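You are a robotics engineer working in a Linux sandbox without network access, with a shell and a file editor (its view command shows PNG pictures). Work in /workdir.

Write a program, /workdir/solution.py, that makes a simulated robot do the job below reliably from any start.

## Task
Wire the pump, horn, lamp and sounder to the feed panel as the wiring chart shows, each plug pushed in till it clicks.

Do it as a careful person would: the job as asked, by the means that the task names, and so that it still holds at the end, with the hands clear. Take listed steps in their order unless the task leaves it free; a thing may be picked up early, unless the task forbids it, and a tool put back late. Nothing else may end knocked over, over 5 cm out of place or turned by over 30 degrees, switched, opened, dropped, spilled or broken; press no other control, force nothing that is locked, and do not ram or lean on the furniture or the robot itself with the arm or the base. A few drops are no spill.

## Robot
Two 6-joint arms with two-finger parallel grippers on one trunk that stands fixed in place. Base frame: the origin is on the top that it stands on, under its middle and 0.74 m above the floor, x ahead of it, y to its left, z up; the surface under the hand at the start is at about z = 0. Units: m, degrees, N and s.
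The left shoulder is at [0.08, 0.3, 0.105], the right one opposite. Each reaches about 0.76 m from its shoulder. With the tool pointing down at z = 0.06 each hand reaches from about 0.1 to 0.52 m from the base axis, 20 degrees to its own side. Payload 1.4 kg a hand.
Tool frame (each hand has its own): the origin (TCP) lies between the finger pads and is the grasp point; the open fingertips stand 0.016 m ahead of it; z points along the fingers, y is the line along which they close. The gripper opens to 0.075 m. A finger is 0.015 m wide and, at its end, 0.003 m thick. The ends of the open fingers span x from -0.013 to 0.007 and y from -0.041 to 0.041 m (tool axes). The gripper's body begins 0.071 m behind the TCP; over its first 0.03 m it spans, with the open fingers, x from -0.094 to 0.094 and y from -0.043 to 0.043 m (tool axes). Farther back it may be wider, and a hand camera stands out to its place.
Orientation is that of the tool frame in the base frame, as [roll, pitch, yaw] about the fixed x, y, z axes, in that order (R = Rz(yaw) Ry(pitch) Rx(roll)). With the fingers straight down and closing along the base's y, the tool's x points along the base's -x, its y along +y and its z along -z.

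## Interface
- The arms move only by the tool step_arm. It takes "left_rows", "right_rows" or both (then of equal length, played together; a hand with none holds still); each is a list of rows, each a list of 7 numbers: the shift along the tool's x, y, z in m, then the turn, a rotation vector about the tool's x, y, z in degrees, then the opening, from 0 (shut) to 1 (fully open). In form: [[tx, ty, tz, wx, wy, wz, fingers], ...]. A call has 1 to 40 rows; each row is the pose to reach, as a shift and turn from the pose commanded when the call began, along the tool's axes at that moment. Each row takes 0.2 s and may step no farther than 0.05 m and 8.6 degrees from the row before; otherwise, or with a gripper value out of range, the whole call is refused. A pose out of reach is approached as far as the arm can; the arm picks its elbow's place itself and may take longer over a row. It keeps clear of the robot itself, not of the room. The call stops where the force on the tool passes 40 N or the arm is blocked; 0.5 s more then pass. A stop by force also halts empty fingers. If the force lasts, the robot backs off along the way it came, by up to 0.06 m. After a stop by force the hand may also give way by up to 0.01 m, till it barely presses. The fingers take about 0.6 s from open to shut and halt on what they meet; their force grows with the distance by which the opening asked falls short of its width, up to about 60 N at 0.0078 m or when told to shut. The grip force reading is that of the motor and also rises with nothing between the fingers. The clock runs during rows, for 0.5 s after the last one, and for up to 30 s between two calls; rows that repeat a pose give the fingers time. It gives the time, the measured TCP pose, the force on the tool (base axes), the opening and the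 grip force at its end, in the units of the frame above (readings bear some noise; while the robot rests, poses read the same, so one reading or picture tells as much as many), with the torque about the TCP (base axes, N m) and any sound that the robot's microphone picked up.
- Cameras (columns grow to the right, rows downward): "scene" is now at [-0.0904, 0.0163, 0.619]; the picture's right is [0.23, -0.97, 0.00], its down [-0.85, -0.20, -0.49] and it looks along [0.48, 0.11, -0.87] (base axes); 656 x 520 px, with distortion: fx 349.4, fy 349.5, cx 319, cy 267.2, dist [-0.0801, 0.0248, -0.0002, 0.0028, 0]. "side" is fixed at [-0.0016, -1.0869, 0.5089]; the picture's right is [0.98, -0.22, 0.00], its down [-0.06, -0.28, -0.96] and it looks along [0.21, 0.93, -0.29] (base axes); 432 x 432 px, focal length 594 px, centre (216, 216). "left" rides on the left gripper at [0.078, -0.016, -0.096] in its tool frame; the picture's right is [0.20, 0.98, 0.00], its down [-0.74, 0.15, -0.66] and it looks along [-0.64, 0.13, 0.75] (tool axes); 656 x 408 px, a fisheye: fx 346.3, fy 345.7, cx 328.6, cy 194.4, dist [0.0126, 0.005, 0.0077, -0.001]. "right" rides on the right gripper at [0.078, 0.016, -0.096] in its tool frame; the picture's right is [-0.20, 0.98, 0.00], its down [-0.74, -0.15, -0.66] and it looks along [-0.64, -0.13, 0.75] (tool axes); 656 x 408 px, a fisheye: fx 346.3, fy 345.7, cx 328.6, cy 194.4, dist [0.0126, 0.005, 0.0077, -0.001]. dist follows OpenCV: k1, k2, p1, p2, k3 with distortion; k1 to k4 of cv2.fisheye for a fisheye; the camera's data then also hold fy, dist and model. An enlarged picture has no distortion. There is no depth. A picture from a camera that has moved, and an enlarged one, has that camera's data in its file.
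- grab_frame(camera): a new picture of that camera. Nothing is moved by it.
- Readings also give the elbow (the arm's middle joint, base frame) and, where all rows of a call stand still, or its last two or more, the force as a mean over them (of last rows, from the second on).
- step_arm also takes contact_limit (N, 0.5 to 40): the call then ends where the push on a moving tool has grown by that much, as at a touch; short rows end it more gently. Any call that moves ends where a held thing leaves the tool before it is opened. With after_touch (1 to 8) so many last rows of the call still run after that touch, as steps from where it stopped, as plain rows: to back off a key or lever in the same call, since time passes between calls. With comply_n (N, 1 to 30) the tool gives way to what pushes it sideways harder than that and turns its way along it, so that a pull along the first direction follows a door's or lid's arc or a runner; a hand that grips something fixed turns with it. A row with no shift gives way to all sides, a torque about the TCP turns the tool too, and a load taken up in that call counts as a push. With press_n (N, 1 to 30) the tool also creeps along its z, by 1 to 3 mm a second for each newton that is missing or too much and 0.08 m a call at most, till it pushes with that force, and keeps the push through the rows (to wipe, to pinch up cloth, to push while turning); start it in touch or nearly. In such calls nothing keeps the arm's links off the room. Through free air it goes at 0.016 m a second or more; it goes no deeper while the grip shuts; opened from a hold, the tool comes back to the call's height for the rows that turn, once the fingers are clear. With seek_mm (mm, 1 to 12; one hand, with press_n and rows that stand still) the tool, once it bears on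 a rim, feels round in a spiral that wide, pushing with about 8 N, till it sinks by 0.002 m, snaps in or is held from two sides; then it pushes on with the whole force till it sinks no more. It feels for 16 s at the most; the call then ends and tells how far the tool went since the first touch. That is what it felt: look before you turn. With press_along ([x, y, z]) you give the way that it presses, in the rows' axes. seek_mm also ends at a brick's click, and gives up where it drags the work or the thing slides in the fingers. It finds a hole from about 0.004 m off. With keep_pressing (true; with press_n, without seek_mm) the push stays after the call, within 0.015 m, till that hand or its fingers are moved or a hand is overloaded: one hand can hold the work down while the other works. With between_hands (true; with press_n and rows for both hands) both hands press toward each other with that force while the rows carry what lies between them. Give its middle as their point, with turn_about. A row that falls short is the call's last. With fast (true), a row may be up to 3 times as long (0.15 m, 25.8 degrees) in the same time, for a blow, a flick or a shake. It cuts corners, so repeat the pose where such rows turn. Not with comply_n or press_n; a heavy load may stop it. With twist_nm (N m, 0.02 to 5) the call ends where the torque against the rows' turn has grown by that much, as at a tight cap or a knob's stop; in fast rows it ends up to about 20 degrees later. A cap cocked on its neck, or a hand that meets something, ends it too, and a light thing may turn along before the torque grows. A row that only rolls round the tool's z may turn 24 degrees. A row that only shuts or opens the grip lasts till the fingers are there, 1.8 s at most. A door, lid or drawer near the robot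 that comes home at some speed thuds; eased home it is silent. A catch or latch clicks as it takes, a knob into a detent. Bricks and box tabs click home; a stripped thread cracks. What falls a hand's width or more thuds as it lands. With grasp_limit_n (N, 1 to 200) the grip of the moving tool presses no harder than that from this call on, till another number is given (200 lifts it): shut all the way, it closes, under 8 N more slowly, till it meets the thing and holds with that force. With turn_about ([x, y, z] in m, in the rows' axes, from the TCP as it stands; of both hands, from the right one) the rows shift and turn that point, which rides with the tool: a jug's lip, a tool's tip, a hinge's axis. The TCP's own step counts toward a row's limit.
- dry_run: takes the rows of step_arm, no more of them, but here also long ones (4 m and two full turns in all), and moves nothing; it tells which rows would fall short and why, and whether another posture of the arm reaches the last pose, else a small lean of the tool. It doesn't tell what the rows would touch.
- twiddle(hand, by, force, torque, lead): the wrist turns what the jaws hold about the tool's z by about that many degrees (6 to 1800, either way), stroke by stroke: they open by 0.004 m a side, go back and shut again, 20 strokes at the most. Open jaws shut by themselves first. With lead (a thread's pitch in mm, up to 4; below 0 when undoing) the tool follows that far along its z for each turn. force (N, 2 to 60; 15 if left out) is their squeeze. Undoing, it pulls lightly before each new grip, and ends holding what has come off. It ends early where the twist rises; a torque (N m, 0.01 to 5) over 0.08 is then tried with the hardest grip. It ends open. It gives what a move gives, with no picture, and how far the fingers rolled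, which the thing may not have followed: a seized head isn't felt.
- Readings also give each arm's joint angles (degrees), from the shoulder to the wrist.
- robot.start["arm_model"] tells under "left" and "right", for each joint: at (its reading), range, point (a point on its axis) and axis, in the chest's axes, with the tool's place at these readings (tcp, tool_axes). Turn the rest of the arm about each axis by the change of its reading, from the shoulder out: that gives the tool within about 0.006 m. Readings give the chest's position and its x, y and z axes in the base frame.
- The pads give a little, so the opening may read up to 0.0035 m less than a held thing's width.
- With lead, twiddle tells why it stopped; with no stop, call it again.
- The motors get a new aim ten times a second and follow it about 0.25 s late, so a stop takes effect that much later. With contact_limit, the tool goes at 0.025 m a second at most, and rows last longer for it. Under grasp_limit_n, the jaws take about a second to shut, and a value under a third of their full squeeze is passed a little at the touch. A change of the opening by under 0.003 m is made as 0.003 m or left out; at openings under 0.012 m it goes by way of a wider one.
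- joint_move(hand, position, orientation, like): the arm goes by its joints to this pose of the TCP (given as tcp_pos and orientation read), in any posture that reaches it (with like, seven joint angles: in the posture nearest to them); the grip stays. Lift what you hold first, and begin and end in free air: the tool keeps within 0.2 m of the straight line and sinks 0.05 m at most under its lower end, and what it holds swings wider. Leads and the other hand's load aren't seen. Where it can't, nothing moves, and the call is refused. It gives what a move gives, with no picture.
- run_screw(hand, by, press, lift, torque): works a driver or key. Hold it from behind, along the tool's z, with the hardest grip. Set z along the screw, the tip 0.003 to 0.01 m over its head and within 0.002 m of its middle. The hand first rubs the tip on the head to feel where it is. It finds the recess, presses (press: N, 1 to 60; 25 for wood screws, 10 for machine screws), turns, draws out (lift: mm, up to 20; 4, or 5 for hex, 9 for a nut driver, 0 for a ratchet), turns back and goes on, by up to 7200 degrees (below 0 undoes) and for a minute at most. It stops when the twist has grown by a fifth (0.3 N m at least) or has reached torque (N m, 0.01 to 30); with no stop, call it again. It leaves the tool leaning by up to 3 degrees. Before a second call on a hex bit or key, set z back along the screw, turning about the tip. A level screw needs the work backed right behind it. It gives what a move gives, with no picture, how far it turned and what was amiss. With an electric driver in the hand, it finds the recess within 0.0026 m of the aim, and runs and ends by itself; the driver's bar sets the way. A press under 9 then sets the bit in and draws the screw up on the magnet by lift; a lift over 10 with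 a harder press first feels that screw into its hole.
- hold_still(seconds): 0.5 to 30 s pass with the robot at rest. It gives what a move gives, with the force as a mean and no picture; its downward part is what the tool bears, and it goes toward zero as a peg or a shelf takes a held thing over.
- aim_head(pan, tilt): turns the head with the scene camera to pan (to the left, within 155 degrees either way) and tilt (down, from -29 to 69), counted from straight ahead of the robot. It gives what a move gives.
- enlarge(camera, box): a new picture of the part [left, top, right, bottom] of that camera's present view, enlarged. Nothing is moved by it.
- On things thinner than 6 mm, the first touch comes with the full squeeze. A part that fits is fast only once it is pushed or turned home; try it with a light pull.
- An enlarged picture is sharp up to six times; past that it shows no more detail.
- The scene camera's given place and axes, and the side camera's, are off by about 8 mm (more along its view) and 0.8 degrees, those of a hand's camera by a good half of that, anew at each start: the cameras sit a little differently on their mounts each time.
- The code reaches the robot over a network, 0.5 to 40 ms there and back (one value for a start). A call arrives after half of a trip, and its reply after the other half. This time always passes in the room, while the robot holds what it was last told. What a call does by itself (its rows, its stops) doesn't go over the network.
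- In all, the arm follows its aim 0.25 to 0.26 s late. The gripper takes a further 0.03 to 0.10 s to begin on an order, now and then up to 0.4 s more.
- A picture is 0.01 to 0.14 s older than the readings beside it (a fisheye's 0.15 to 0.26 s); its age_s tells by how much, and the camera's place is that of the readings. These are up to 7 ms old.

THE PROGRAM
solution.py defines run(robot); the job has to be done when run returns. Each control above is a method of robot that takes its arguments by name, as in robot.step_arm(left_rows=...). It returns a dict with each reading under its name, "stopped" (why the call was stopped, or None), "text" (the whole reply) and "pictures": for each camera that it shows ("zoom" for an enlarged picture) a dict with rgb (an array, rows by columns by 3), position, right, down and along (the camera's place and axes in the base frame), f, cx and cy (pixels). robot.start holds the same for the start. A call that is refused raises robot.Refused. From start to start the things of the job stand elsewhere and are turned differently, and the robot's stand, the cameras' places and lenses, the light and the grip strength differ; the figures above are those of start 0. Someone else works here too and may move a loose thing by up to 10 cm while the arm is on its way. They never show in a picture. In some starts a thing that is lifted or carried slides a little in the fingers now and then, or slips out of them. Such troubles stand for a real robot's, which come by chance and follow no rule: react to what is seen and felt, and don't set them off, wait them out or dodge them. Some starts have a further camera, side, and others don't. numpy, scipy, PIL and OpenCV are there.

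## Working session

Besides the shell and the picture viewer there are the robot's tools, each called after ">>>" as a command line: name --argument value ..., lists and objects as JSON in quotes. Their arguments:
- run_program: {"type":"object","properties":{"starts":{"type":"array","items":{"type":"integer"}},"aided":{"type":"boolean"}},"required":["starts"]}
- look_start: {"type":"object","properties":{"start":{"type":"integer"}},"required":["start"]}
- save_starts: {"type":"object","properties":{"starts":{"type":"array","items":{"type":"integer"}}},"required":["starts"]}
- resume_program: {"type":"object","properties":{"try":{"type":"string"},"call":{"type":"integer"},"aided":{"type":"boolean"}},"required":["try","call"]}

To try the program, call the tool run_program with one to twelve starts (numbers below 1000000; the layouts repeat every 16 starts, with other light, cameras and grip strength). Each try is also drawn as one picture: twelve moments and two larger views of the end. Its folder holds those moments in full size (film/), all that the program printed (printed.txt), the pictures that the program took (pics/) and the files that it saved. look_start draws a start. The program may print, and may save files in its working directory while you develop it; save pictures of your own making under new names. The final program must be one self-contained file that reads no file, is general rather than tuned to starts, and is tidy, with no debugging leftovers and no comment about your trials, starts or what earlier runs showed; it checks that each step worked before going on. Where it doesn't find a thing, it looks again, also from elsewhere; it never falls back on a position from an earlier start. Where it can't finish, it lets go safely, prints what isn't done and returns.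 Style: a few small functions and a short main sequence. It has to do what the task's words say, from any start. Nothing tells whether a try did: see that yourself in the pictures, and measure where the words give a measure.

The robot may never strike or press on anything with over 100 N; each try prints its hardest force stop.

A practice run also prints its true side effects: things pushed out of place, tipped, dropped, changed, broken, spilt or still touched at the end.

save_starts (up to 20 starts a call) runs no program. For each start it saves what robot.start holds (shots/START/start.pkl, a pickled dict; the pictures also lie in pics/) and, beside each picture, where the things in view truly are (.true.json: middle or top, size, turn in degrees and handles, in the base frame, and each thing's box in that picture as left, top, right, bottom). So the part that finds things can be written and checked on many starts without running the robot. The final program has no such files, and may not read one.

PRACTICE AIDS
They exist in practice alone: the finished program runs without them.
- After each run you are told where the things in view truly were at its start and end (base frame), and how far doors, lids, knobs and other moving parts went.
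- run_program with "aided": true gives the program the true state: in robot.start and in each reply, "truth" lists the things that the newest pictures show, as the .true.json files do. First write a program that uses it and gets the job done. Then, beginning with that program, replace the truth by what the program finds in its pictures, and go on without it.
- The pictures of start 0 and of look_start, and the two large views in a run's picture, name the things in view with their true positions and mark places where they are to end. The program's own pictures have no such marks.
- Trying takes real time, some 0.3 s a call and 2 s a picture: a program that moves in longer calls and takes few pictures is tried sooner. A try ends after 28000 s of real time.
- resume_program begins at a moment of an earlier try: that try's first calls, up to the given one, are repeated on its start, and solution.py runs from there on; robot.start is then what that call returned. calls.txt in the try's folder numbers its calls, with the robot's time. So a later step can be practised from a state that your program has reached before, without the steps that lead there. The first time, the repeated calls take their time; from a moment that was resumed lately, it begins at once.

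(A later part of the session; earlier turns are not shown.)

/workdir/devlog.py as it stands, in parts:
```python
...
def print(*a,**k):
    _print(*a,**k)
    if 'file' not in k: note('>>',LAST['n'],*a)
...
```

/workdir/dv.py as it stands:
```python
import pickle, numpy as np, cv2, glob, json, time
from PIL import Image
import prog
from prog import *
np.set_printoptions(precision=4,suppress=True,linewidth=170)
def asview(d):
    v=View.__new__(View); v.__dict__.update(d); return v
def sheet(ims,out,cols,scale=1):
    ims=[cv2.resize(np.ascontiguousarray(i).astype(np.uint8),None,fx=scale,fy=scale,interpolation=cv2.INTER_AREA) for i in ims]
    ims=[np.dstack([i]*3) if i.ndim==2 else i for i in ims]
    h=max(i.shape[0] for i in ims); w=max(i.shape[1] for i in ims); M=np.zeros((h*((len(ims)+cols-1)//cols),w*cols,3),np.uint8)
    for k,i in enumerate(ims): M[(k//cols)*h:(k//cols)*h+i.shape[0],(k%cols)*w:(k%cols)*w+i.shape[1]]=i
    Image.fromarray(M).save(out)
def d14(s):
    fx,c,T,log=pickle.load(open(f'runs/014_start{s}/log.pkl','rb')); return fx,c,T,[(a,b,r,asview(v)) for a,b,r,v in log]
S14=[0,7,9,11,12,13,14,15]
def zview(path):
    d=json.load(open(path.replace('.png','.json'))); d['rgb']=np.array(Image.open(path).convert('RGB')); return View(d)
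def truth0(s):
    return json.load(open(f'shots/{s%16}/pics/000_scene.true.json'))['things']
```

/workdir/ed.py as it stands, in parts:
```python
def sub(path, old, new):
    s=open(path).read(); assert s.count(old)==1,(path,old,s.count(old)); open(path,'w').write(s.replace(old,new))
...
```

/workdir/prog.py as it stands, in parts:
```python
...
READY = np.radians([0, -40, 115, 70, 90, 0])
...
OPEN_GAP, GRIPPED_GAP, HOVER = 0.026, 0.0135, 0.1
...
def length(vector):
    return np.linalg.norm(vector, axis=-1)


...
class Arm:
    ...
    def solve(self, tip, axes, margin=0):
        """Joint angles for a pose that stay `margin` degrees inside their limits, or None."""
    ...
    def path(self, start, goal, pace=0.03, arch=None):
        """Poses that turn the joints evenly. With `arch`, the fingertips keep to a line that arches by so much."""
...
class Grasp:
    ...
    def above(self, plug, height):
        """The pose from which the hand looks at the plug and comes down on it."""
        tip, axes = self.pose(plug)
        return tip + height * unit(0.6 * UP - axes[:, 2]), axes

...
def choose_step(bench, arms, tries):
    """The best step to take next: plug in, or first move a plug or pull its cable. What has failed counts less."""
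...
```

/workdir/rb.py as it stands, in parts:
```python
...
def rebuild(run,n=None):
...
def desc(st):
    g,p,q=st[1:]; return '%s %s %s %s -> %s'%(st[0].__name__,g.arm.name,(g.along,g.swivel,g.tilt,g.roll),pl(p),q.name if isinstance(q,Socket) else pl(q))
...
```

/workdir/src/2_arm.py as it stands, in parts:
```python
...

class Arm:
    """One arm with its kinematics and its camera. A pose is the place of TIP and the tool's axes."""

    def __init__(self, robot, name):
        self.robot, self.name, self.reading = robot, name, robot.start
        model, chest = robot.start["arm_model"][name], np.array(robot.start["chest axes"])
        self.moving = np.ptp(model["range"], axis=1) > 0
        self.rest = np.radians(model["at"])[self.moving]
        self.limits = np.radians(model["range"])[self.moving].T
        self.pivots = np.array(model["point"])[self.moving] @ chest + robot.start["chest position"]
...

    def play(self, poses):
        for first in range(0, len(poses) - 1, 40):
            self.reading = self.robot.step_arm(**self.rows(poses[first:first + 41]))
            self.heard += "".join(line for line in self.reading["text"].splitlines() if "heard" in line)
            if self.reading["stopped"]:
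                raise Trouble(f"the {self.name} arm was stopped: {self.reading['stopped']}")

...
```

```bash
cd /workdir && cat src/7_act.py src/8_main.py devlog.py do.sh
```

```text
# ---------------------------------------------------------------- handling the leads

def hover(grasp, target):
    """Bring the open hand over something that the head camera saw. Gives it in the arm's coordinates."""
    arm = grasp.arm
    target = replace(target, rear=target.rear + arm.offset)
    arm.opening, arm.skew = OPEN_GAP / FULL_GAP, np.eye(3)
    arm.swing(READY)
    arm.go(*grasp.above(target, HOVER))
    return target


def sight(arm, expected, finder, window):
    """Find with the hand's camera what is expected within `window` of a place."""
    view = arm.look(expected.middle, window + 0.03)
    found = [thing for thing in finder(view, colour_masks(view), expected.colour, expected.rear[2])
             if length(np.cross(thing.rear - expected.rear, unit(expected.rear - view.eye))) < window]
    if not found:
        raise Trouble(f"the {expected.colour} lead is not where it was seen")
    return view, found


def measure_plug(view, guess, deep, least=0.27):
    ray, across = unit(guess.middle - view.eye), unit(np.cross(UP, guess.aim))
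    shifts = np.array([deep * ray, 0.003 * across, 0.003 * np.cross(ray, across)])
    plug = fit_plug(view, guess, shifts, np.array([0.1 * across, 0.06 * UP]))
    if plug.score < least:
        raise Trouble(f"the {guess.colour} plug cannot be made out")
    return plug


def in_hand(arm, plug):
    return replace(plug, rear=(plug.rear - arm.tip) @ arm.true_axes, aim=plug.aim @ arm.true_axes)


def in_room(arm, held):
    return replace(held, rear=arm.tip + arm.true_axes @ held.rear, aim=arm.true_axes @ held.aim)


def check_grip(arm, gap, colour):
    if abs(arm.gap - gap) > 0.0022:
        raise Trouble(f"the fingers do not hold the {colour} lead as they should")


def grip(arm, gap, colour):
    arm.set_gap(0)
    try:
        check_grip(arm, gap, colour)
    except Trouble:
        arm.set_gap(OPEN_GAP)
        raise


def pick_up(grasp, plug):
    """Come down on a plug in steps, looking at it anew each time, and grip it. Gives its pose in the hand."""
    arm, expected = grasp.arm, hover(grasp, plug)
    view, found = sight(arm, expected, find_plugs, 0.035)
    if found[0].aim @ expected.aim < 0.8:
        raise Trouble(f"the {plug.colour} plug has turned")
    plug = measure_plug(view, found[0], 0.012, 0.33)
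    arm.go(*grasp.above(plug, 0.04))
    plug = measure_plug(arm.look(plug.middle, 0.035), plug, 0.006)
    arm.settle(grasp.above(plug, 0.018)[0])
    plug = measure_plug(arm.look(plug.middle, 0.03), plug, 0.004)
    arm.settle(grasp.pose(plug)[0] + 0.007 * UP)
    arm.lower(0.01)
    plug = measure_plug(arm.look(plug.middle, 0.03), plug, 0.004)
    if length(arm.tip - grasp.pose(plug)[0]) > 0.007:
        raise Trouble(f"the fingers did not get round the {plug.colour} plug")
    held = in_hand(arm, plug)
    grip(arm, GRIPPED_GAP, plug.colour)
    arm.shift(0.05 * unit(0.6 * UP - arm.axes[:, 2]), 0.012)
    return replace(held, rear=held.rear * (1, 0, 1), aim=unit(held.aim * (1, 0, 1)))


def lay_down(grasp, laid):
    """Lay what the hand holds at a place in the head camera's coordinates, and let go."""
    arm = grasp.arm
    tip, axes = grasp.pose(laid)
    arm.go(tip + arm.offset + 0.035 * UP, axes, 0.015)
    arm.shift(-0.02 * UP, 0.008)
    arm.lower(0.028)
    arm.set_gap(OPEN_GAP)


def move_plug(grasp, plug, laid):
    """Lay a plug where it can be gripped better."""
    pick_up(grasp, plug)
    lay_down(grasp, laid)


def pull_cable(grasp, stretch, laid):
    """Draw a plug that cannot be gripped or seen into the open by its cable."""
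    arm, expected = grasp.arm, hover(grasp, stretch)
    for height, window in ((0.035, 0.035), (0.015, 0.02)):
        found = [other for other in sight(arm, expected, find_cable, window)[1] if abs(other.aim @ expected.aim) > 0.8]
        nearest = min(found, key=lambda other: length(other.rear - expected.rear), default=expected)
        expected = replace(expected, rear=nearest.rear + nearest.aim * ((expected.rear - nearest.rear) @ nearest.aim))
        arm.go(*grasp.above(expected, height))
    arm.settle(expected.rear + 0.008 * UP)
    arm.lower(0.02)
    grip(arm, 2 * CABLE_RADIUS - 0.001, stretch.colour)
    arm.shift(0.015 * UP, 0.008)
    lay_down(grasp, laid)


def measure_held(arm, held, ring):
    """The plug's pose in the hand, in which it may have slid. It shows best against the bare bench."""
    poses = [(ring + (-0.1, aside, 0.03), tool_axes(0, 12)) for aside in (0, 0.04, -0.04, 0.08, -0.08)]
    arm.go(*next(filter(arm.reaches, poses), poses[0]), pace=0.02)
    check_grip(arm, GRIPPED_GAP, held.colour)
    guess, across = in_room(arm, held), arm.true_axes[:, 1]
    upward = np.cross(guess.aim, across)
    shifts = np.array([0.004 * guess.aim, 0.0007 * across, 0.002 * upward])
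    plug = fit_plug(arm.look(guess.middle, 0.028), guess, shifts, np.array([0.015 * across, 0.08 * upward]))
    held = in_hand(arm, plug)
    if plug.score < 0.2 or not -0.003 < -held.rear @ held.aim < 0.013 or not 21 < np.degrees(np.arcsin(held.aim[2])) < 47:
        raise Trouble(f"the {held.colour} plug has slid in the fingers")
    return held


def sight_ring(arm, held, ring, roll):
    """Find a socket's ring from above it, where the plug does not hide it."""
    for aside in np.sign(arm.pivots[0, 1]) * np.array([0.02, -0.025]):
        with suppress(Trouble):
            arm.go(*pose_before(arm, held, ring + aside * LEFT, roll, 0.015, 0.05), pace=0.02)
            arm.skew = find_skew(arm.look(ring, 0.15)) @ arm.skew
            view = arm.look(ring, 0.045)
            for found in sorted(find_rings(view, ring, (0.045, 0.04)), key=lambda found: length(found - ring)):
                return measure_ring(view, found, 0.002, 0.008, 0.25)
    raise Trouble("the socket's ring is not in view")


def measure_ring(view, guess, across, deep, least):
    ring, seen = fit_ring(view, guess, across, deep)
    if seen < least:
        raise Trouble("the socket's ring cannot be made out")
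    return ring


def creep(arm, held, ring, backs):
    """Move the pin along the socket's axis in steps, steering back onto that axis with each."""
    for back in backs:
        arm.shift((ring - back * AHEAD - in_room(arm, held).point) * (1, 0.7, 0.7))


def line_up(arm, held, ring):
    """Bring the pin before the hole, looking at the socket's ring anew on the way. Gives the ring's place."""
    roll = find_roll(arm, held, ring, 0.004)
    if roll is None:
        raise Trouble(f"the {held.colour} plug cannot be brought to its socket as it is held")
    ring = sight_ring(arm, held, ring, roll)
    arm.go(*pose_before(arm, held, ring, roll, 0.026), pace=0.015)
    for backs, across in (((0.024, 0.021), 0.003), ((0.018, 0.015), 0.0015)):
        creep(arm, held, ring, backs)
        ring = measure_ring(arm.look(ring, 0.024), ring, across, 0.0015, 0.1)
    return ring


def push_home(arm, held, ring):
    """Put the pin in the hole and push ever harder, at last rocking the plug about it. Tells whether it clicked.

    The wrist is soft, so each joint is commanded ahead by what the push will bend it back.
    """
    creep(arm, held, ring, (0.011, 0.007, 0.004, 0.001, -0.002))
    pin, axes, aim = arm.true_axes @ held.point, arm.axes, arm.joints
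    arm.heard = ""
    for step in range(24):
        rock = turn(turn(AHEAD, 60 * step) @ UP, 0.35 * min(step, 18) if step > 5 else 0)
        depth = (arm.tip + pin - ring) @ AHEAD + 0.0007
        straight = arm.solve(ring + depth * AHEAD - rock @ pin, rock @ axes)
        if straight is None or "snap" in arm.heard:
            break
        leaning = straight + arm.forward(straight)[2][:3].T @ (min(3 + 3 * step, 16) * AHEAD) / STIFFNESS
        try:
            arm.play([arm.forward(aim + share * (leaning - aim)) for share in (0, 0.5, 1, 1)])
        except Trouble:
            return "snap" in arm.heard
        aim = leaning
    arm.play([arm.forward(aim + share * (arm.joints - aim)) for share in np.linspace(0, 1, 9)])
    return "snap" in arm.heard


def plug_in(grasp, plug, socket):
    """Take a plug from the bench and seat it in its socket."""
    arm, ring = grasp.arm, socket.place + grasp.arm.offset
    held = pick_up(grasp, plug)
    for _ in range(3):
        held = measure_held(arm, held, ring)
        ring = line_up(arm, held, ring)
        if push_home(arm, held, ring):
            socket.seated = True
            arm.set_gap(OPEN_GAP)
            return
        arm.shift(-0.025 * AHEAD, 0.008)
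    raise Trouble(f"the {plug.colour} plug did not click into {socket.name}")


def withdraw(grasp, source):
    """Put back what the hand may still hold, and park the arm."""
    arm = grasp.arm
    if arm.opening == 0 and arm.gap > 0.002:
        with suppress(Trouble):
            arm.shift(max(0.075 - arm.tip[2], 0) * unit(0.6 * UP - arm.axes[:, 2]), 0.012)
            lay_down(grasp, source)
    arm.set_gap(OPEN_GAP)
    for height in (0.11, 0.15, 0.19):
        with suppress(Trouble):
            arm.shift(max(height - arm.tip[2], 0.01) * unit(0.6 * UP - arm.axes[:, 2]))
        with suppress(Trouble):
            arm.go(*arm.forward(READY)[:2])
            break
    arm.swing(PARKED)


# ---------------------------------------------------------------- the job

def get_ready(robot, head, arms):
    """Calibrate both arms and read the job. Gives the sockets."""
    for arm in arms:
        arm.shift(0.01 * UP - 0.04 * AHEAD)
        calibrate_camera(arm)
        arm.swing(READY)
        arm.swing(PARKED)
    sockets = read_job(head)
    for arm in arms:
        arm.swing(READY)
        calibrate_reach(arm, sockets)
        arm.swing(READY)
        arm.swing(PARKED)
    for socket in sockets:
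        socket.tilts = find_tilts(arms, socket)
    return sockets


def wire_up(head, arms, sockets):
    """Survey the bench and take one step, again and again, until a survey shows every plug seated."""
    tries = Counter()
    for _ in range(50):
        bench = Bench(head, arms, sockets)
        if all(socket.seated for socket in sockets):
            return
        action, grasp, *targets = choose_step(bench, arms, tries)
        try:
            action(grasp, *targets)
        except Trouble as trouble:
            print(f"Starting afresh: {trouble}.")
        withdraw(grasp, targets[0])


def run(robot):
    head, arms, sockets = Head(robot), [Arm(robot, "left"), Arm(robot, "right")], []
    try:
        sockets = get_ready(robot, head, arms)
        wire_up(head, arms, sockets)
    except (Trouble, robot.Refused) as trouble:
        print(f"Giving up: {trouble}.")
    missing = [f"{socket.colour} plug in {socket.name}" for socket in sockets if not socket.seated]
    print("Not done: " + (", ".join(missing) or "the whole job") if missing or not sockets else "All plugs are seated.")

# ================= dev logging (not part of the final program)
import pickle, traceback, time as _time
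np.set_printoptions(precision=1,suppress=True,linewidth=200)
T0=_time.time(); LOG=[]; LAST={'n':0}; OUT=open('dev.txt','w')
def note(*a): print(*a,file=OUT,flush=True)
def vd(v):
    d=dict(v.__dict__); d['rgb']=cv2.imencode('.png',d['rgb'])[1]; return d
def true_plug(col,near):
    T=[t for t in LAST.get('truth') or [] if t['name']==col+' plug']
    if not T: return None
    t=dict(min(T,key=lambda t:length(np.array(t['centre'])-near)))
    lead=[l for l in LAST['truth'] if l['name']==col+' lead']
    t['dir']=bearing(t['centre']-min(np.array(lead[0]['corners']),key=lambda c:length(c-t['centre']))) if lead else np.nan
    return t
class Spy:
    def __init__(s,r): s.r=r; s.start=r.start; s.Refused=r.Refused; s.n=0
    def __getattr__(s,k):
        def f(**kw):
            r=getattr(s.r,k)(**kw); s.n+=1; LAST['n']=s.n; LAST['truth']=r.get('truth',LAST.get('truth'))
            h=[l for l in r['text'].splitlines() if 'heard' in l]
            if h or r.get('stopped'): note('   #',s.n,h,r.get('stopped'))
            if k=='dry_run' and 'every row' not in r['text']: LAST['dry']=LAST.get('dry',0)+1; LOG.append(('dry',s.n,r['text']))
            if k=='step_arm': LOG.append(('step',s.n,kw,{a:b for a,b in r.items() if a not in('pictures','text')}))
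            return r
        return f
_fp,_fr,_fs,_cs,_ph,_run,_gr,_sp=fit_plug,fit_ring,find_skew,choose_step,push_home,run,get_ready,Bench.shows_plug
def fit_plug(view,guess,shifts,sway):
    p=_fp(view,guess,shifts,sway); t=true_plug(guess.colour,p.middle)
    LOG.append(('plug',LAST['n'],vd(view),guess.__dict__,shifts,sway,p.__dict__,t))
    note('  fit',LAST['n'],guess.colour,'%.2f'%p.score,'moved',(p.rear-guess.rear)*1e3,'hd %.1f pitch %.1f'%(bearing(p.aim),np.degrees(np.arcsin(p.aim[2]))),
         *(('| est-true',(p.rear+0.014*p.aim-t['centre'])*1e3,'%.0f'%t['dir'],t['tilt']-90) if t else ()))
    return p
def fit_ring(view,guess,across,deep):
    c,v=_fr(view,guess,across,deep); LOG.append(('ring',LAST['n'],vd(view),guess,across,deep,c,v))
    note('  ring',LAST['n'],'%.2f'%v,'moved',(c-guess)*1e3,'at',c*1e3); return c,v
def find_skew(view):
    R=_fs(view); LOG.append(('skew',LAST['n'],vd(view),R)); note('  skew',LAST['n'],Rotation.from_matrix(R).as_rotvec(degrees=True)); return R
def choose_step(bench,arms,tries):
    LOG.append(('bench',LAST['n'],[vd(v) for v,m in bench.views],[dict(s.__dict__,tilts={a.name:t for a,t in s.tilts.items()}) for s in bench.sockets],[(a.eye.copy(),a.offset.copy()) for a in arms],{(k[0].name,k[1].__name__):v for k,v in tries.items()})); save()
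    t=_time.time(); st=_cs(bench,arms,tries); g,p,q=st[1:]
    note('DO',LAST['n'],st[0].__name__,p.colour,g.arm.name,(g.along,g.swivel,g.tilt,g.roll),p.middle*1e3,'%.0f'%bearing(p.aim),'->',*((q.name,) if isinstance(q,Socket) else (q.middle*1e3,'%.0f'%bearing(q.aim))),'%.0fs dry-%d T%.0f'%(_time.time()-t,LAST.get('dry',0),_time.time()-T0)); return st
def push_home(arm,held,ring):
    n=LAST['n']; ok=_ph(arm,held,ring); LOG.append(('push',n,LAST['n'],ok,held.colour)); note('  PUSH',n,LAST['n']-n-6,ok); return ok
def get_ready(robot,head,arms):
    S=_gr(robot,head,arms); note([(s.colour[0],(s.place*1e3).round()) for s in S],[a.offset*1e3 for a in arms],[''.join('%s%d'%(a.name[0],t) for a,t in s.tilts.items()) for s in S]); return S
def _shows(self,s):
    r=_sp(self,s)
    if not r: note('  NOT SHOWN',s.name,s.colour)
    return r
Bench.shows_plug=_shows
_print=print
def print(*a,**k):
    _print(*a,**k)
    if 'file' not in k: note('>>',LAST['n'],*a)
def save(): pickle.dump(LOG,open('log.pkl','wb'))
def run(robot):
    try: _run(Spy(robot))
    except Exception: traceback.print_exc()
    save()
#!/bin/bash
for r in "$@"; do echo "== $r"; grep -E "^(DO|>>|  PUSH|  NOT)|pop|stopp|thud" runs/$r/dev.txt | sed -E 's/the device of row /D/; s/0\.0055, //; s/\.[0-9]? +/ /g; s/ +/ /g; s/ 7\.?4?\]/]/g; s/Starting afresh: //' | awk '{ if ($1=="PUSH") printf " P%s%s", $3, ($4=="True"?"":"!"); else printf "\n%s", $0 } END {print ""}' | cut -c1-150; done
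```

```bash
cd /workdir && ./do.sh 025_start1 025_start2 025_start3 025_start4 025_start8 025_start10 025_start11 025_start15; cat ed.py rb.py rp.py tr.py pic.py
```

```text
== 025_start1

DO 45 plug_in orange left (0, 35, -8) [338 408] 82 -> D1 6s dry-0 T207 P3
DO 106 plug_in brown left (0, 35, 8) [ 319 -167] -98 -> feed 3 13s dry-0 T391
>> 108 Giving up: row 1 steps farther than a row can; nothing moved.
>> 108 Not done: orange plug in feed 1, grey plug in feed 2, grey plug in D2, brown plug in feed 3, brown plug in the device of row 3, purple plug in 
== 025_start2

DO 50 plug_in brown left (-20, 35, 0) [370 218] 82 -> D3 9s dry-0 T209 P4
DO 111 plug_in brown left (0, 35, 0) [340 -69] -83 -> feed 3 9s dry-0 T425 P5
DO 170 pull_cable orange left (0, 0, 10, 0) [348 124 2.2] 54 -> [198 124 2.2] 54 9s dry-0 T579
DO 211 pull_cable purple left (0, 0, 30, 0) [354 298 2.2] 72 -> [224 373 2.2] 72 5s dry-0 T687
 # 231 ['heard: pop'] None
 NOT SHOWN D3 brown
DO 265 plug_in grey left (0, 35, 0) [ 179 -269] -90 -> D2 2s dry-0 T870
>> 282 a pose is out of the left arm's reach.
DO 334 plug_in grey left (0, 35, 0) [ 190 -262] -98 -> D2 11s dry-0 T1047
>> 353 a pose is out of the left arm's reach.
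DO 405 move_plug grey left (0.004, 0, 40, 0) [ 203 -261] -98 -> [ 198 -231] -98 11s dry-0 T1231
>> 440 Giving up: row 20 steps farther than a row can; nothing moved.
>> 440 Not done: orange plug in feed 1, orange plug in D1, grey plug in feed 2, grey plug in the device of row 2, brown plug in the device of row 3, p
== 025_start3

DO 44 plug_in brown left (-10, 35, 0) [358 300] 90 -> D3 9s dry-0 T197 P4
DO 98 plug_in brown left (0, 35, 0) [ 348 -114] -67 -> feed 3 5s dry-0 T416 P5
DO 165 pull_cable purple right (0, 0, 30, 0) [ 255 -212 2.2] 102 -> [ 295 -143 2.2] 102 10s dry-2 T601
DO 208 plug_in purple right (0, 35, 0) [224 237] 90 -> feed 4 6s dry-2 T694 P4
DO 265 pull_cable purple right (0, 180, 10, 0) [ 229 -283 2.2] 114 -> [ 189 -214 2.2] 114 6s dry-2 T840
DO 308 move_plug purple right (0.018, 0, 25, 0) [ 217 -288] -60 -> [ 247 -318] -60 4s dry-2 T943
DO 348 plug_in purple right (0, 35, 0) [ 248 -317] -53 -> D4 4s dry-2 T1053 P3
DO 400 plug_in grey right (0, 35, 0) [220 108] 82 -> feed 2 4s dry-2 T1189 P4
DO 458 move_plug grey right (0.018, 0, 10, 0) [ 155 -381] -98 -> [ 323 -381] -78 6s dry-2 T1327
DO 499 plug_in grey right (0, 35, 0) [ 329 -379] -67 -> D2 5s dry-2 T1437 P4
DO 554 pull_cable orange left (0, 180, 30, 0) [280 11 2.2] 102 -> [130 11 2.2] 102 3s dry-2 T1601
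DO 592 plug_in orange right (0, 35, 0) [ 275 -366] -83 -> feed 1 3s dry-2 T1707 P5
DO 650 pull_cable orange right (0, 0, 30, 0) [ 80 104 2.2] 150 -> [120 35 2.2] 150 3s dry-2 T1852
>> 652 Giving up: row 2 steps farther than a row can; nothing moved.
>> 652 Not done: orange plug in D1
== 025_start4

DO 44 plug_in brown left (0, 35, 0) [ 343 -205] -83 -> feed 3 4s dry-0 T205 P5
DO 101 plug_in brown left (0, 35, 0) [282 374] 75 -> D3 4s dry-0 T410 P3
DO 160 pull_cable purple left (0, 0, 30, 0) [330 287 2.2] 78 -> [200 362 2.2] 78 5s dry-0 T552
 # 177 ['heard: pop'] None
>> 177 the left arm fell short of its aim.
 NOT SHOWN D3 brown
DO 212 move_plug brown left (0.018, 0, 40, 0) [343 329] 0 -> [315 209] 0 2s dry-0 T762
>> 222 the brown plug cannot be made out.
DO 246 plug_in brown left (0, 35, 0) [346 328] 0 -> D3 1s dry-0 T884
>> 268 the brown plug has slid in the fingers.
DO 292 move_plug brown left (0.018, 0, 40, 0) [353 379] 15 -> [292 354] 35 8s dry-1 T994
>> 296 the brown lead is not where it was seen.
DO 308 pull_cable brown left (0, 180, 30, 0) [270 314 2.2] 108 -> [230 245 2.2] 108 7s dry-2 T1028
 # 322 [] stopped in row 1 (left hand): the force on the tool passed its limit at 40 N (the readings are from after the stop); the commanded pose is n
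>> 322 the left arm was stopped: stopped in row 1 (left hand): the force on the tool passed its limit at 40 N (the readings are from after the stop); 
DO 337 plug_in brown left (0, 35, 0) [352 398] 30 -> D3 3s dry-2 T1110 P4
DO 398 pull_cable purple left (0, 0, 10, 0) [306 284 2.2] 72 -> [176 359 2.2] 72 4s dry-2 T1257
 # 415 ['heard: pop'] None
>> 421 Giving up: row 1 steps farther than a row can; nothing moved.
>> 421 Not done: orange plug in feed 1, orange plug in D1, grey plug in feed 2, grey plug in the device of row 2, purple plug in feed 4, purple plug i
== 025_start8

DO 88 plug_in orange right (-10, 35, -8) [300 227] 82 -> D1 25s dry-14 T358 P5
DO 162 plug_in orange left (0, 35, 0) [ 207 -212] -105 -> feed 1 8s dry-14 T608 P4
DO 238 move_plug purple left (0.004, 0, 40, 0) [281 -74] -67 -> [ 250 -221] -47 7s dry-14 T842
DO 291 plug_in purple right (10, 28, 0) [ 261 -222] -75 -> D4 6s dry-14 T1044 P4
DO 365 plug_in brown left (-10, 28, -8) [259 306] 82 -> D3 6s dry-15 T1294 P3
DO 446 pull_cable purple left (0, 180, 30, 0) [238 64 2.2] 90 -> [163 -65 2.2] 90 10s dry-24 T1588
DO 500 pull_cable brown right (0, 0, 30, 0) [198 72 2.2] 102 -> [123 202 2.2] 102 10s dry-24 T1792
DO 548 pull_cable purple left (0, 180, 30, 0) [159 19 2.2] 54 -> [159 -60 2.2] 54 9s dry-24 T2002
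>> 581 Giving up: row 18 steps farther than a row can; nothing moved.
>> 581 Not done: grey plug in feed 2, grey plug in D2, brown plug in feed 3, purple plug in feed 4
== 025_start10

DO 45 plug_in orange left (-10, 35, 0) [334 269] 82 -> D1 11s dry-0 T199 P3
DO 99 plug_in orange left (0, 35, 0) [290 -78] -83 -> feed 1 8s dry-0 T437 P4
DO 154 plug_in brown left (0, 35, 8) [ 321 -118] -105 -> feed 3 3s dry-0 T608
>> 156 Giving up: row 1 steps farther than a row can; nothing moved.
>> 156 Not done: grey plug in feed 2, grey plug in D2, brown plug in feed 3, brown plug in the device of row 3, purple plug in feed 4, purple plug in 
== 025_start11

DO 45 plug_in orange left (-20, 35, 0) [369 238] 90 -> D1 13s dry-0 T187 P4
DO 98 plug_in orange right (0, 35, 8) [ 389 -220] -67 -> feed 1 5s dry-0 T410 P5
DO 150 plug_in brown right (10, 35, 0) [ 349 -249] -90 -> feed 3 5s dry-0 T584 P4
DO 205 plug_in brown left (0, 35, 0) [358 279] 60 -> D3 3s dry-0 T718 P3
DO 258 plug_in grey right (10, 35, 0) [ 228 -258] -75 -> D2 4s dry-0 T873 P3
DO 310 pull_cable grey right (0, 0, 30, 0) [210 112 2.2] 96 -> [141 72 2.2] 96 7s dry-0 T1016
>> 325 the fingers do not hold the grey lead as they should.
>> 328 Giving up: row 15 steps farther than a row can; nothing moved.
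>> 328 Not done: grey plug in feed 2, purple plug in feed 4, purple plug in D4
== 025_start15

DO 58 pull_cable brown right (0, 0, 30, 0) [341 28 2.2] 72 -> [191 28 2.2] 72 37s dry-0 T240
DO 93 plug_in orange left (-10, 35, 0) [294 336] 82 -> D1 6s dry-0 T359 P4
DO 154 pull_cable orange right (0, 0, 30, 0) [255 -56 2.2] 102 -> [324 -16 2.2] 102 9s dry-0 T548
>> 170 the fingers do not hold the orange lead as they should.
DO 183 plug_in brown right (0, 35, 0) [ 279 -373] -90 -> feed 3 7s dry-0 T616 P4
DO 240 move_plug brown right (0.004, 0, 25, 0) [207 238] 60 -> [291 234] 40 8s dry-0 T768
DO 277 plug_in brown left (0, 35, 0) [284 236] 38 -> D3 5s dry-0 T865 P5
DO 332 pull_cable orange right (0, 0, 30, 0) [ 248 -106 2.2] 90 -> [ 328 -106 2.2] 90 7s dry-0 T1020
DO 366 pull_cable orange right (0, 0, 30, 0) [ 317 -102 2.2] 108 -> [248 -62 2.2] 108 5s dry-0 T1110
DO 405 move_plug purple right (0.011, 0, 10, 0) [ 225 -202] -75 -> [ 288 -230] -55 9s dry-0 T1200
DO 440 plug_in purple right (0, 35, 0) [ 284 -243] -60 -> D4 5s dry-0 T1301 P3
DO 499 pull_cable purple left (0, 180, 30, 0) [195 -13 2.2] 72 -> [155 -83 2.2] 72 9s dry-0 T1473
DO 559 plug_in grey right (0, 35, 0) [ 392 -233 62.4] 0 -> D2 10s dry-0 T1684
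>> 563 the grey lead is not where it was seen.
DO 591 move_plug grey right (0.004, 0, 40, 0) [ 392 -233 62.4] 0 -> [ 335 -233] 0 8s dry-0 T1812
>> 595 the grey lead is not where it was seen.
DO 626 plug_in grey right (0, 35, 0) [ 392 -233 62.4] 0 -> D2 11s dry-1 T1938
>> 630 the grey lead is not where it was seen.
DO 654 plug_in orange left (0, 35, 0) [ 290 -183] -60 -> feed 1 8s dry-1 T2066 P4
DO 733 move_plug grey right (0.004, 0, 40, 0) [ 392 -233 62.4] 0 -> [ 335 -233] 0 8s dry-2 T2267
>> 737 the grey lead is not where it was seen.
DO 769 plug_in grey right (0, 35, 0) [ 392 -233 62.4] 0 -> D2 9s dry-4 T2373
>> 773 the grey lead is not where it was seen.
DO 805 move_plug grey right (0.004, 0, 40, 0) [ 394 -235 62.4] 0 -> [ 335 -235] 0 13s dry-6 T2491
>> 809 the grey lead is not where it was seen.
DO 843 plug_in grey right (0, 35, 0) [ 394 -234 62.4] 0 -> D2 15s dry-10 T2623
>> 847 the grey lead is not where it was seen.
DO 878 move_plug grey right (0.004, 0, 40, 0) [ 392 -233 62.4] 0 -> [ 335 -233] 0 11s dry-11 T2741
>> 882 the grey lead is not where it was seen.
DO 914 plug_in grey right (0, 35, 0) [ 394 -235 62.4] 0 -> D2 11s dry-13 T2860
>> 918 the grey lead is not where it was seen.
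DO 954 move_plug grey right (0.004, 0, 40, 0) [ 392 -233 62.4] 0 -> [ 335 -233] 0 13s dry-18 T2976
>> 958 the grey lead is not where it was seen.
DO 994 plug_in grey right (0, 35, 0) [ 392 -233 62.4] 0 -> D2 12s dry-23 T3093
>> 998 the grey lead is not where it was seen.
DO 1034 plug_in purple right (-10, 35, 0) [167 -22] 68 -> feed 4 12s dry-28 T3216 P4
DO 1089 plug_in grey right (0, 35, 8) [148 278] 90 -> feed 2 4s dry-29 T3339 P5
DO 1144 pull_cable grey left (0, 180, 30, 0) [123 -93 2.2] 66 -> [198 36 2.2] 66 5s dry-29 T3469
DO 1183 pull_cable grey left (0, 180, 30, 0) [133 -39 2.2] 84 -> [213 -39 2.2] 84 8s dry-29 T3571
DO 1222 pull_cable grey right (0, 0, 30, 0) [174 -67 2.2] 108 -> [243 -27 2.2] 108 7s dry-29 T3670
DO 1256 pull_cable grey left (0, 180, 30, 0) [198 -39 2.2] 126 -> [198 40 2.2] 126 9s dry-29 T3773
DO 1300 move_plug grey left (0.011, 0, 25, 0) [241 -29] -45 -> [253 -55] -25 9s dry-29 T3879
DO 1341 plug_in grey right (-10, 35, 0) [250 -51] -22 -> D2 6s dry-29 T3965 P3
>> 1392 All plugs are seated.
def sub(path, old, new):
    s=open(path).read(); assert s.count(old)==1,(path,old,s.count(old)); open(path,'w').write(s.replace(old,new))
def between(path, a, b, new):
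    s=open(path).read(); i=s.index(a); j=s.index(b,i) if b else len(s); open(path,'w').write(s[:i]+new+s[j:])
# rebuild a logged Bench offline
from show import *
from sim0 import FakeRobot
def fake_follow(self,poses):
    for tip,axes,*_ in poses:
        c=tip+axes@self.eye; y=self.pivots[0,1]
        if length(c-(.075,y,.09))<.084 or (c[0]<.125 and abs(c[1]-y)<.11 and c[2]<.06): return False
    return True
Arm.can_follow=fake_follow
def rebuild(run,n=None):
    B=[e for e in getlog(run) if e[0]=='bench']; e=B[-1] if n is None else min(B,key=lambda e:abs(e[1]-n))
    r=FakeRobot(int(run.split('start')[1])%16); arms=[Arm(r,k) for k in ('left','right')]
    for a,(eye,off) in zip(arms,e[4]): a.eye,a.offset=eye,off
    S=[Socket(**dict(d,tilts={a:d['tilts'][a.name] for a in arms if a.name in d['tilts']})) for d in e[3]]
    views=[view_of(d) for d in e[2]]
    class H:
        k=0
        def look(s,*a): s.k+=1; return views[s.k-1]
    def again(self,arms):
        for v in views[2:]: self.add(v)
    Bench.look_again=again
    tries=Counter({([s for s in S if s.name==k[0]][0],getattr(prog,k[1])):v for k,v in e[5].items()})
    return Bench(H(),arms,S),arms,tries
def pl(p): return '%s(%d,%d,%d|%.2f)'%(p.colour[0],*(p.middle[:2]*1e3),bearing(p.aim),p.score)
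def desc(st):
    g,p,q=st[1:]; return '%s %s %s %s -> %s'%(st[0].__name__,g.arm.name,(g.along,g.swivel,g.tilt,g.roll),pl(p),q.name if isinstance(q,Socket) else pl(q))
if __name__=='__main__':
    ims=[]
    for a in sys.argv[1:]:
        run,_,n=a.partition('@'); b,arms,tries=rebuild(run,int(n) if n else None); t=time.time()
        print(a,len(b.views),[pl(p) for P in b.plugs.values() for p in P],end=' ')
        try: print(desc(prog.choose_step(b,arms,tries)),'%.0fs'%(time.time()-t))
        except Trouble as e: print(e)
        ims+=[v.rgb for v,m in b.views[:2]]
    sheet(ims,'pics/a.png',4,0.7)
# replan logged surveys and draw the plan: RUN@n,n ...
from rb import *
ims=[]
for a in sys.argv[3:]:
    run,_,ns=a.partition('@')
    for n in ns.split(','):
        b,arms,tries=rebuild(run,int(n) if n else None); t=time.time()
        if 'fresh' in sys.argv[0] or True: tries=Counter()
        G=grid(np.array([.25,b.middle[1],.007]),-LEFT,-AHEAD,(.48,.22),.001); I=[v.sample(v.rgb,G) for v,m in b.views[:2]]; im=I[0].copy(); im[:,480:]=I[1][:,480:]
        px=lambda p:(int(480-(p[1]-b.middle[1])*1e3),int(220-(p[0]-.25)*1e3))
        for s,p in itertools.chain(*map(b.pairs,COLOURS)):
            if p: cv2.circle(im,px(p.middle),16,(255,0,0) if b.is_snagged(p,s) else (0,200,0),2)
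        try:
            st=prog.choose_step(b,arms,tries); s=desc(st); g,p,q=st[1:]
            cv2.arrowedLine(im,px(p.rear),px(q.place if isinstance(q,Socket) else q.rear),(0,0,255),2,tipLength=.08)
            if st[0] is move_plug: cv2.line(im,px(q.rear),px(q.point),(0,255,255),3)
        except Trouble as e: s=str(e)
        cv2.putText(im,'%s@%s %s %.0fs'%(run[4:],n,s,time.time()-t),(5,430),0,.6,(255,255,255),2); ims.append(im)
sheet(ims,'pics/a.png',int(sys.argv[1]),float(sys.argv[2]))
from show import *
import sys
L=getlog(sys.argv[1]); a,b=int(sys.argv[2]),int(sys.argv[3])
for e in L:
    if e[0]=='step' and a<=e[1]<=b:
        r=e[3]; n='left' if 'left_rows' in e[2] else 'right'; A=Rotation.from_euler('xyz',r[n+'_orientation'],degrees=True).as_matrix(); tip=r[n+'_tcp_pos']+A@TIP
        row=e[2][n+'_rows']
        print(e[1],n[0],len(row),(tip*1e3).round(0),'tilt %.0f'%np.degrees(np.arccos(-A[2,2])),np.array(r[n+'_joint angles']).round(0)[[0,1,3,4,5,6]],'F',np.round(r[n+'_contact_force']),'gap %.1f'%(r[n+'_finger_gap']*1e3))
# pictures taken between two calls: RUN a b cols scale
from dv import *
import sys,re
run,a,b=sys.argv[1],int(sys.argv[2]),int(sys.argv[3]); F=sorted(glob.glob(f'runs/{run}/pics/*.png'),key=lambda f:int(f.split('/')[-1].split('_')[0]))
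F=[f for f in F if int(f.split('/')[-1].split('_')[0])>0]; k=0; ims=[]
for l in open(f'runs/{run}/calls.txt'):
    m=re.match(r'\s*(\d+)\D',l)
    if m and ('enlarge' in l or 'grab_frame' in l):
        if a<=int(m[1])<=b: im=np.array(Image.open(F[k]).convert('RGB')); cv2.putText(im,m[1],(5,30),0,1,(255,0,0),2); ims.append(im)
        k+=1
print(k,len(F)); sheet(ims,'pics/a.png',int(sys.argv[4]),float(sys.argv[5]))
```

```bash
cd /workdir && for s in 1 2 3 4 8 10 11; do echo == $s; tail -n 3 runs/025_start$s/calls.txt | cut -c1-260; done; cat sim0.py show.py | head -60
```

```text
== 1
106 149.2 s dry_run
107 155.6 s step_arm
108 155.6 s dry_run
== 2
438 722.9 s step_arm
439 724.6 s step_arm
440 724.6 s dry_run
== 3
650 872.4 s dry_run
651 878.5 s step_arm
652 878.5 s dry_run
== 4
419 685.0 s step_arm
420 686.9 s step_arm
421 687.0 s dry_run
== 8
579 1219.7 s step_arm
580 1221.4 s step_arm
581 1221.4 s dry_run
== 10
154 225.1 s dry_run
155 231.4 s step_arm
156 231.5 s dry_run
== 11
326 449.1 s step_arm
327 451.0 s step_arm
328 451.0 s dry_run
from dv import *
class FakeRobot:
    def __init__(s,n): s.start=pickle.load(open(f'shots/{n}/start.pkl','rb'))
def world(n):
    T=truth0(n); rack=[t for t in T if 'rack' in t['name']][0]['centre']; fx=rack[0]+.015; c=rack[1]+.515
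    ys=dict(zip(['pump','horn','1','2','3','4','lamp','sounder'],c+np.array([.31,.19,.072,.024,-.024,-.072,-.19,-.31])))
    S=[]
    for f,col,d in (('1','orange','horn'),('2','grey','lamp'),('3','brown','pump'),('4','purple','sounder')):
        S+=[Socket('feed'+f,np.array([fx,ys[f],.035]),col,True),Socket(d,np.array([fx,ys[d],.035]),col)]
    P=[]
    for t in T:
        if t['name'].endswith('plug'):
            lead=[l for l in T if l['name']==t['name'].replace('plug','lead')][0]
            cc=min(np.array(lead['corners']),key=lambda k:length(k-t['centre'])); a=unit((t['centre']-cc)*[1,1,0])
            P.append(Plug(t['name'].split()[0],np.array(t['centre'])-.014*a,a,1))
    b=Bench.__new__(Bench); b.sockets=S; b.middle=np.array([fx,c,.035]); b.boxes=obstacles(S,b.middle); b.plugs=P; b.clutter=lambda p,c:0
    r=FakeRobot(n); return b,[Arm(r,k) for k in ('left','right')]
if __name__=='__main__':
    for n in range(16):
        b,arms=world(n); out=[]
        for p in b.plugs:
            cs=[cheapest(plugging_grasps(arms,s),p,b)[0] for s in b.sockets if s.colour==p.colour]
            out.append('%s(%d,%d,%d)%s'%(p.colour[0],p.middle[0]*100,p.middle[1]*100,bearing(p.aim),''.join('-' if c==np.inf else k for c,k in zip(cs,'FD'))))
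        print(n,'x%.2f c%.2f'%tuple(b.middle[:2]),''.join({(1,1):'B',(1,0):'L',(0,1):'R',(0,0):'?'}[tuple(int(socket_roll(a,s) is not None) for a in arms)] for s in sorted(b.sockets,key=lambda s:-s.place[1])),' '.join(out))
import sys
from t5 import *
def getlog(run): return pickle.load(open(f'runs/{run}/log.pkl','rb'))
def view_of(d):
    v=asview(d); v.rgb=cv2.imdecode(d['rgb'],1); return v
def show(run,a,b,cols=4,scale=0.5):
    ims={}
    for e in getlog(run):
        if e[0] not in('plug','ring') or not a<=e[1]<=b: continue
        v=view_of(e[2]); im=ims.setdefault(e[1],v.rgb.copy())
        if e[0]=='plug': draw(v,Plug(**e[6]),im)
        else: drawring(v,e[6],im)
        cv2.putText(im,str(e[1]),(5,30),0,1,(255,0,0),2)
    sheet(list(ims.values()),'pics/a.png',cols,scale)
if __name__=='__main__': show(sys.argv[1],int(sys.argv[2]),int(sys.argv[3]),*([int(sys.argv[4]),float(sys.argv[5])] if len(sys.argv)>4 else []))
```

```bash
cd /workdir && cat > t19.py <<'E'
from rb import *
b,arms,tries=rebuild('025_start1',106)
st=prog.choose_step(b,arms,tries); print(desc(st)); g,p,q=st[1:]; arm=g.arm
p=replace(p,rear=p.rear+arm.offset); goal=arm.solve(*g.above(p,HOVER)); print(np.degrees(goal))
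P=arm.path(READY,goal,0.03,0)
for a,c in zip(P,P[1:]): print((a[0]*1e3).round(), round(length(a[0]-c[0])*1e3), round(np.degrees(length(cv2.Rodrigues(a[1].T@c[1])[0][:,0])),1))
E
python3 t19.py
```

```text
plug_in left (0.0055, 0, 35, 8) b(319,-167,-97|0.93) -> feed 3
[ 55.001   31.8653  69.6427  46.8487  72.3386 -39.9751]
[237. 300. 190.] 23 8.7
[241. 278. 185.] 23 8.2
[246. 256. 181.] 23 7.7
[251. 235. 176.] 23 7.2
[256. 213. 172.] 23 6.6
[261. 191. 167.] 23 6.1
[266. 170. 163.] 23 5.6
[271. 148. 158.] 23 5.1
[276. 126. 154.] 23 4.8
[281. 104. 149.] 23 4.4
[286.  83. 145.] 23 4.2
[290.  61. 140.] 23 4.0
[295.  39. 136.] 23 3.8
[300.  18. 131.] 23 3.7
[305.  -4. 127.] 23 3.6
[310. -26. 122.] 23 3.6
[315. -48. 118.] 23 3.5
[320. -69. 113.] 23 3.5
[325. -91. 109.] 23 3.5
[ 330. -113.  104.] 23 3.5
```

```bash
cd /workdir && cat > e8.py <<'E'
from ed import *
sub('src/2_arm.py','''class Arm:
''','''def in_short_steps(poses):
    """The same way, with poses added wherever a step is too long for one row."""
    steps = [poses[0][:2]]
    for goal, goal_axes, *_ in poses[1:]:
        tip, axes = steps[-1]
        rotation = cv2.Rodrigues(goal_axes @ axes.T)[0]
        count = int(max(length(goal - tip) / 0.04, np.degrees(length(rotation.T)[0]) / 7.5)) + 1
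        steps += [(tip + share * (goal - tip), cv2.Rodrigues(share * rotation)[0] @ axes)
                  for share in np.arange(1, count + 1) / count]
    return steps


class Arm:
''')
sub('src/2_arm.py','''    def play(self, poses):
''','''    def play(self, poses):
        poses = in_short_steps(poses)
''')
E
python3 e8.py && ./mk.sh devlog.py && python3 rp.py 2 0.9 025_start2@50,111,170,211,265,334
```

```text
(no output)
```

View /workdir/pics/a.png

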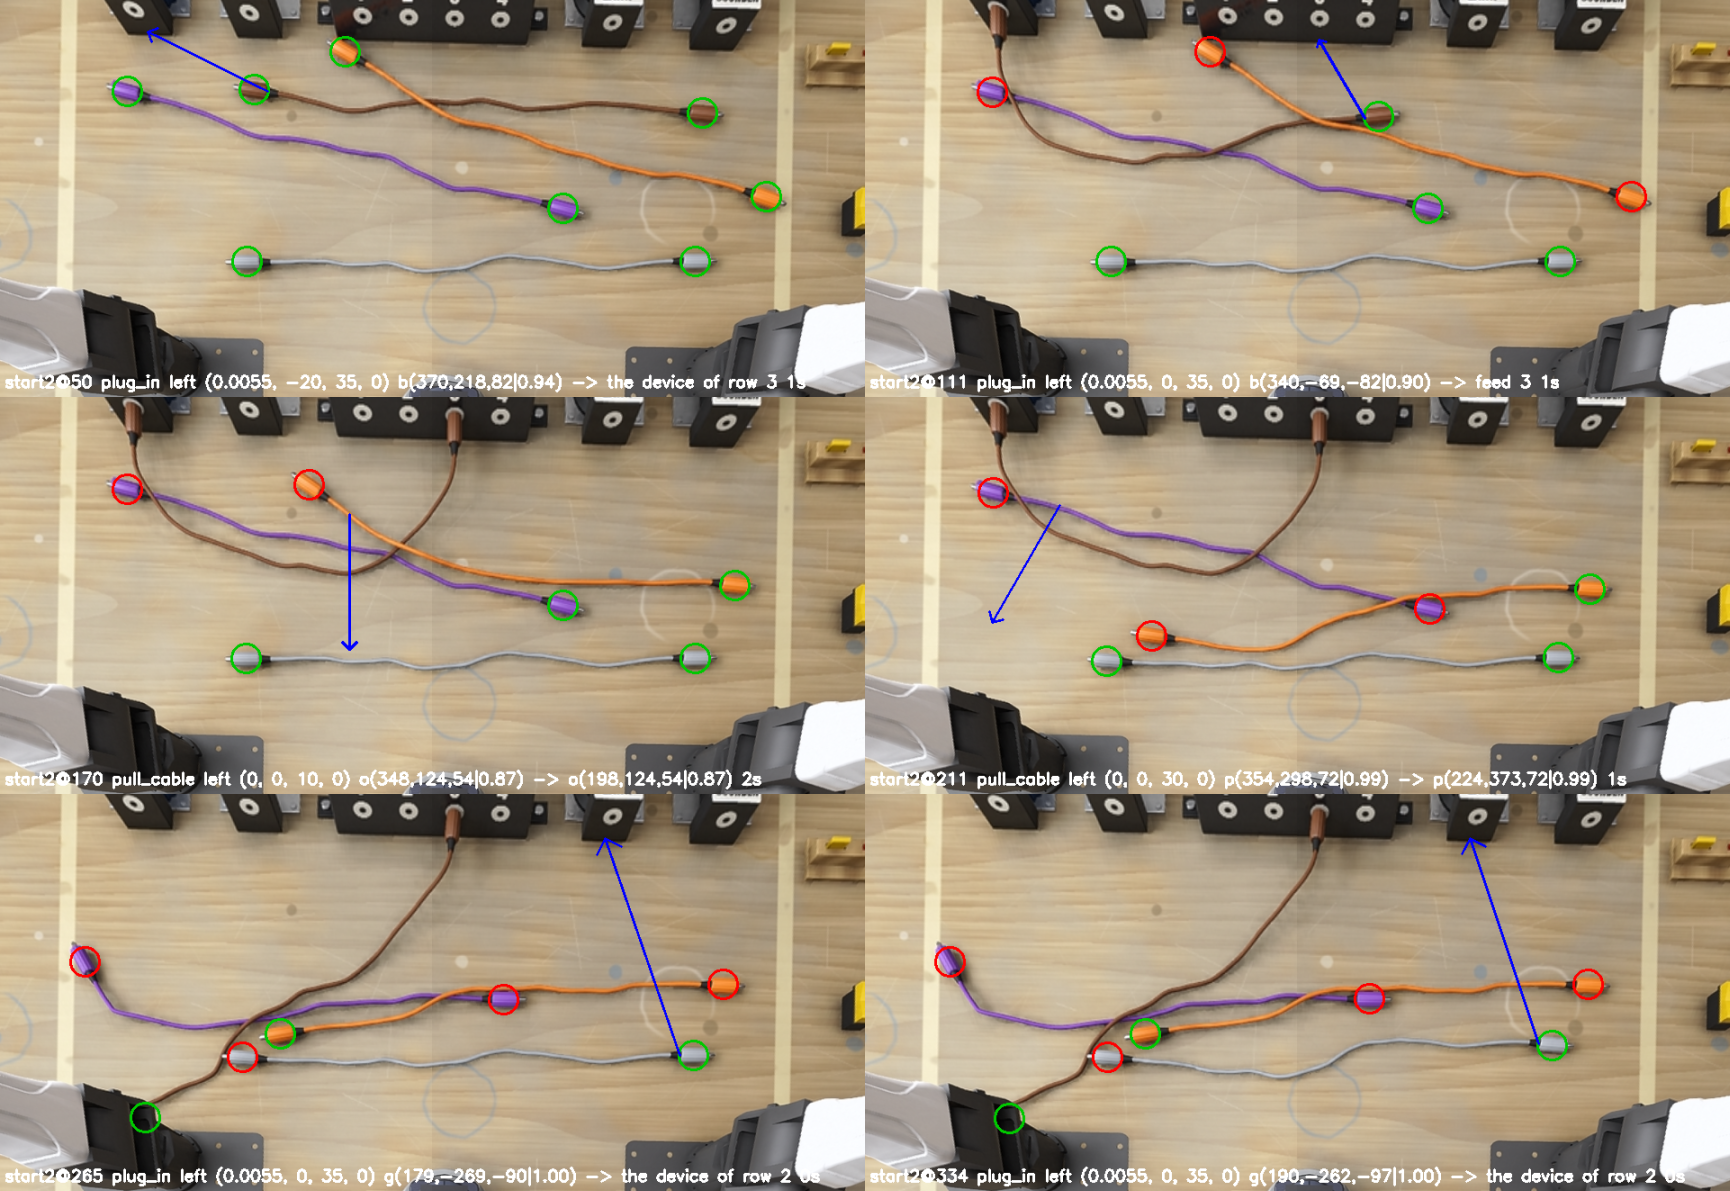

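```bash
cd /workdir && python3 rp.py 2 0.8 025_start4@44,160,212,292,308,398 025_start15@499,559
```

```text
(no output)
```

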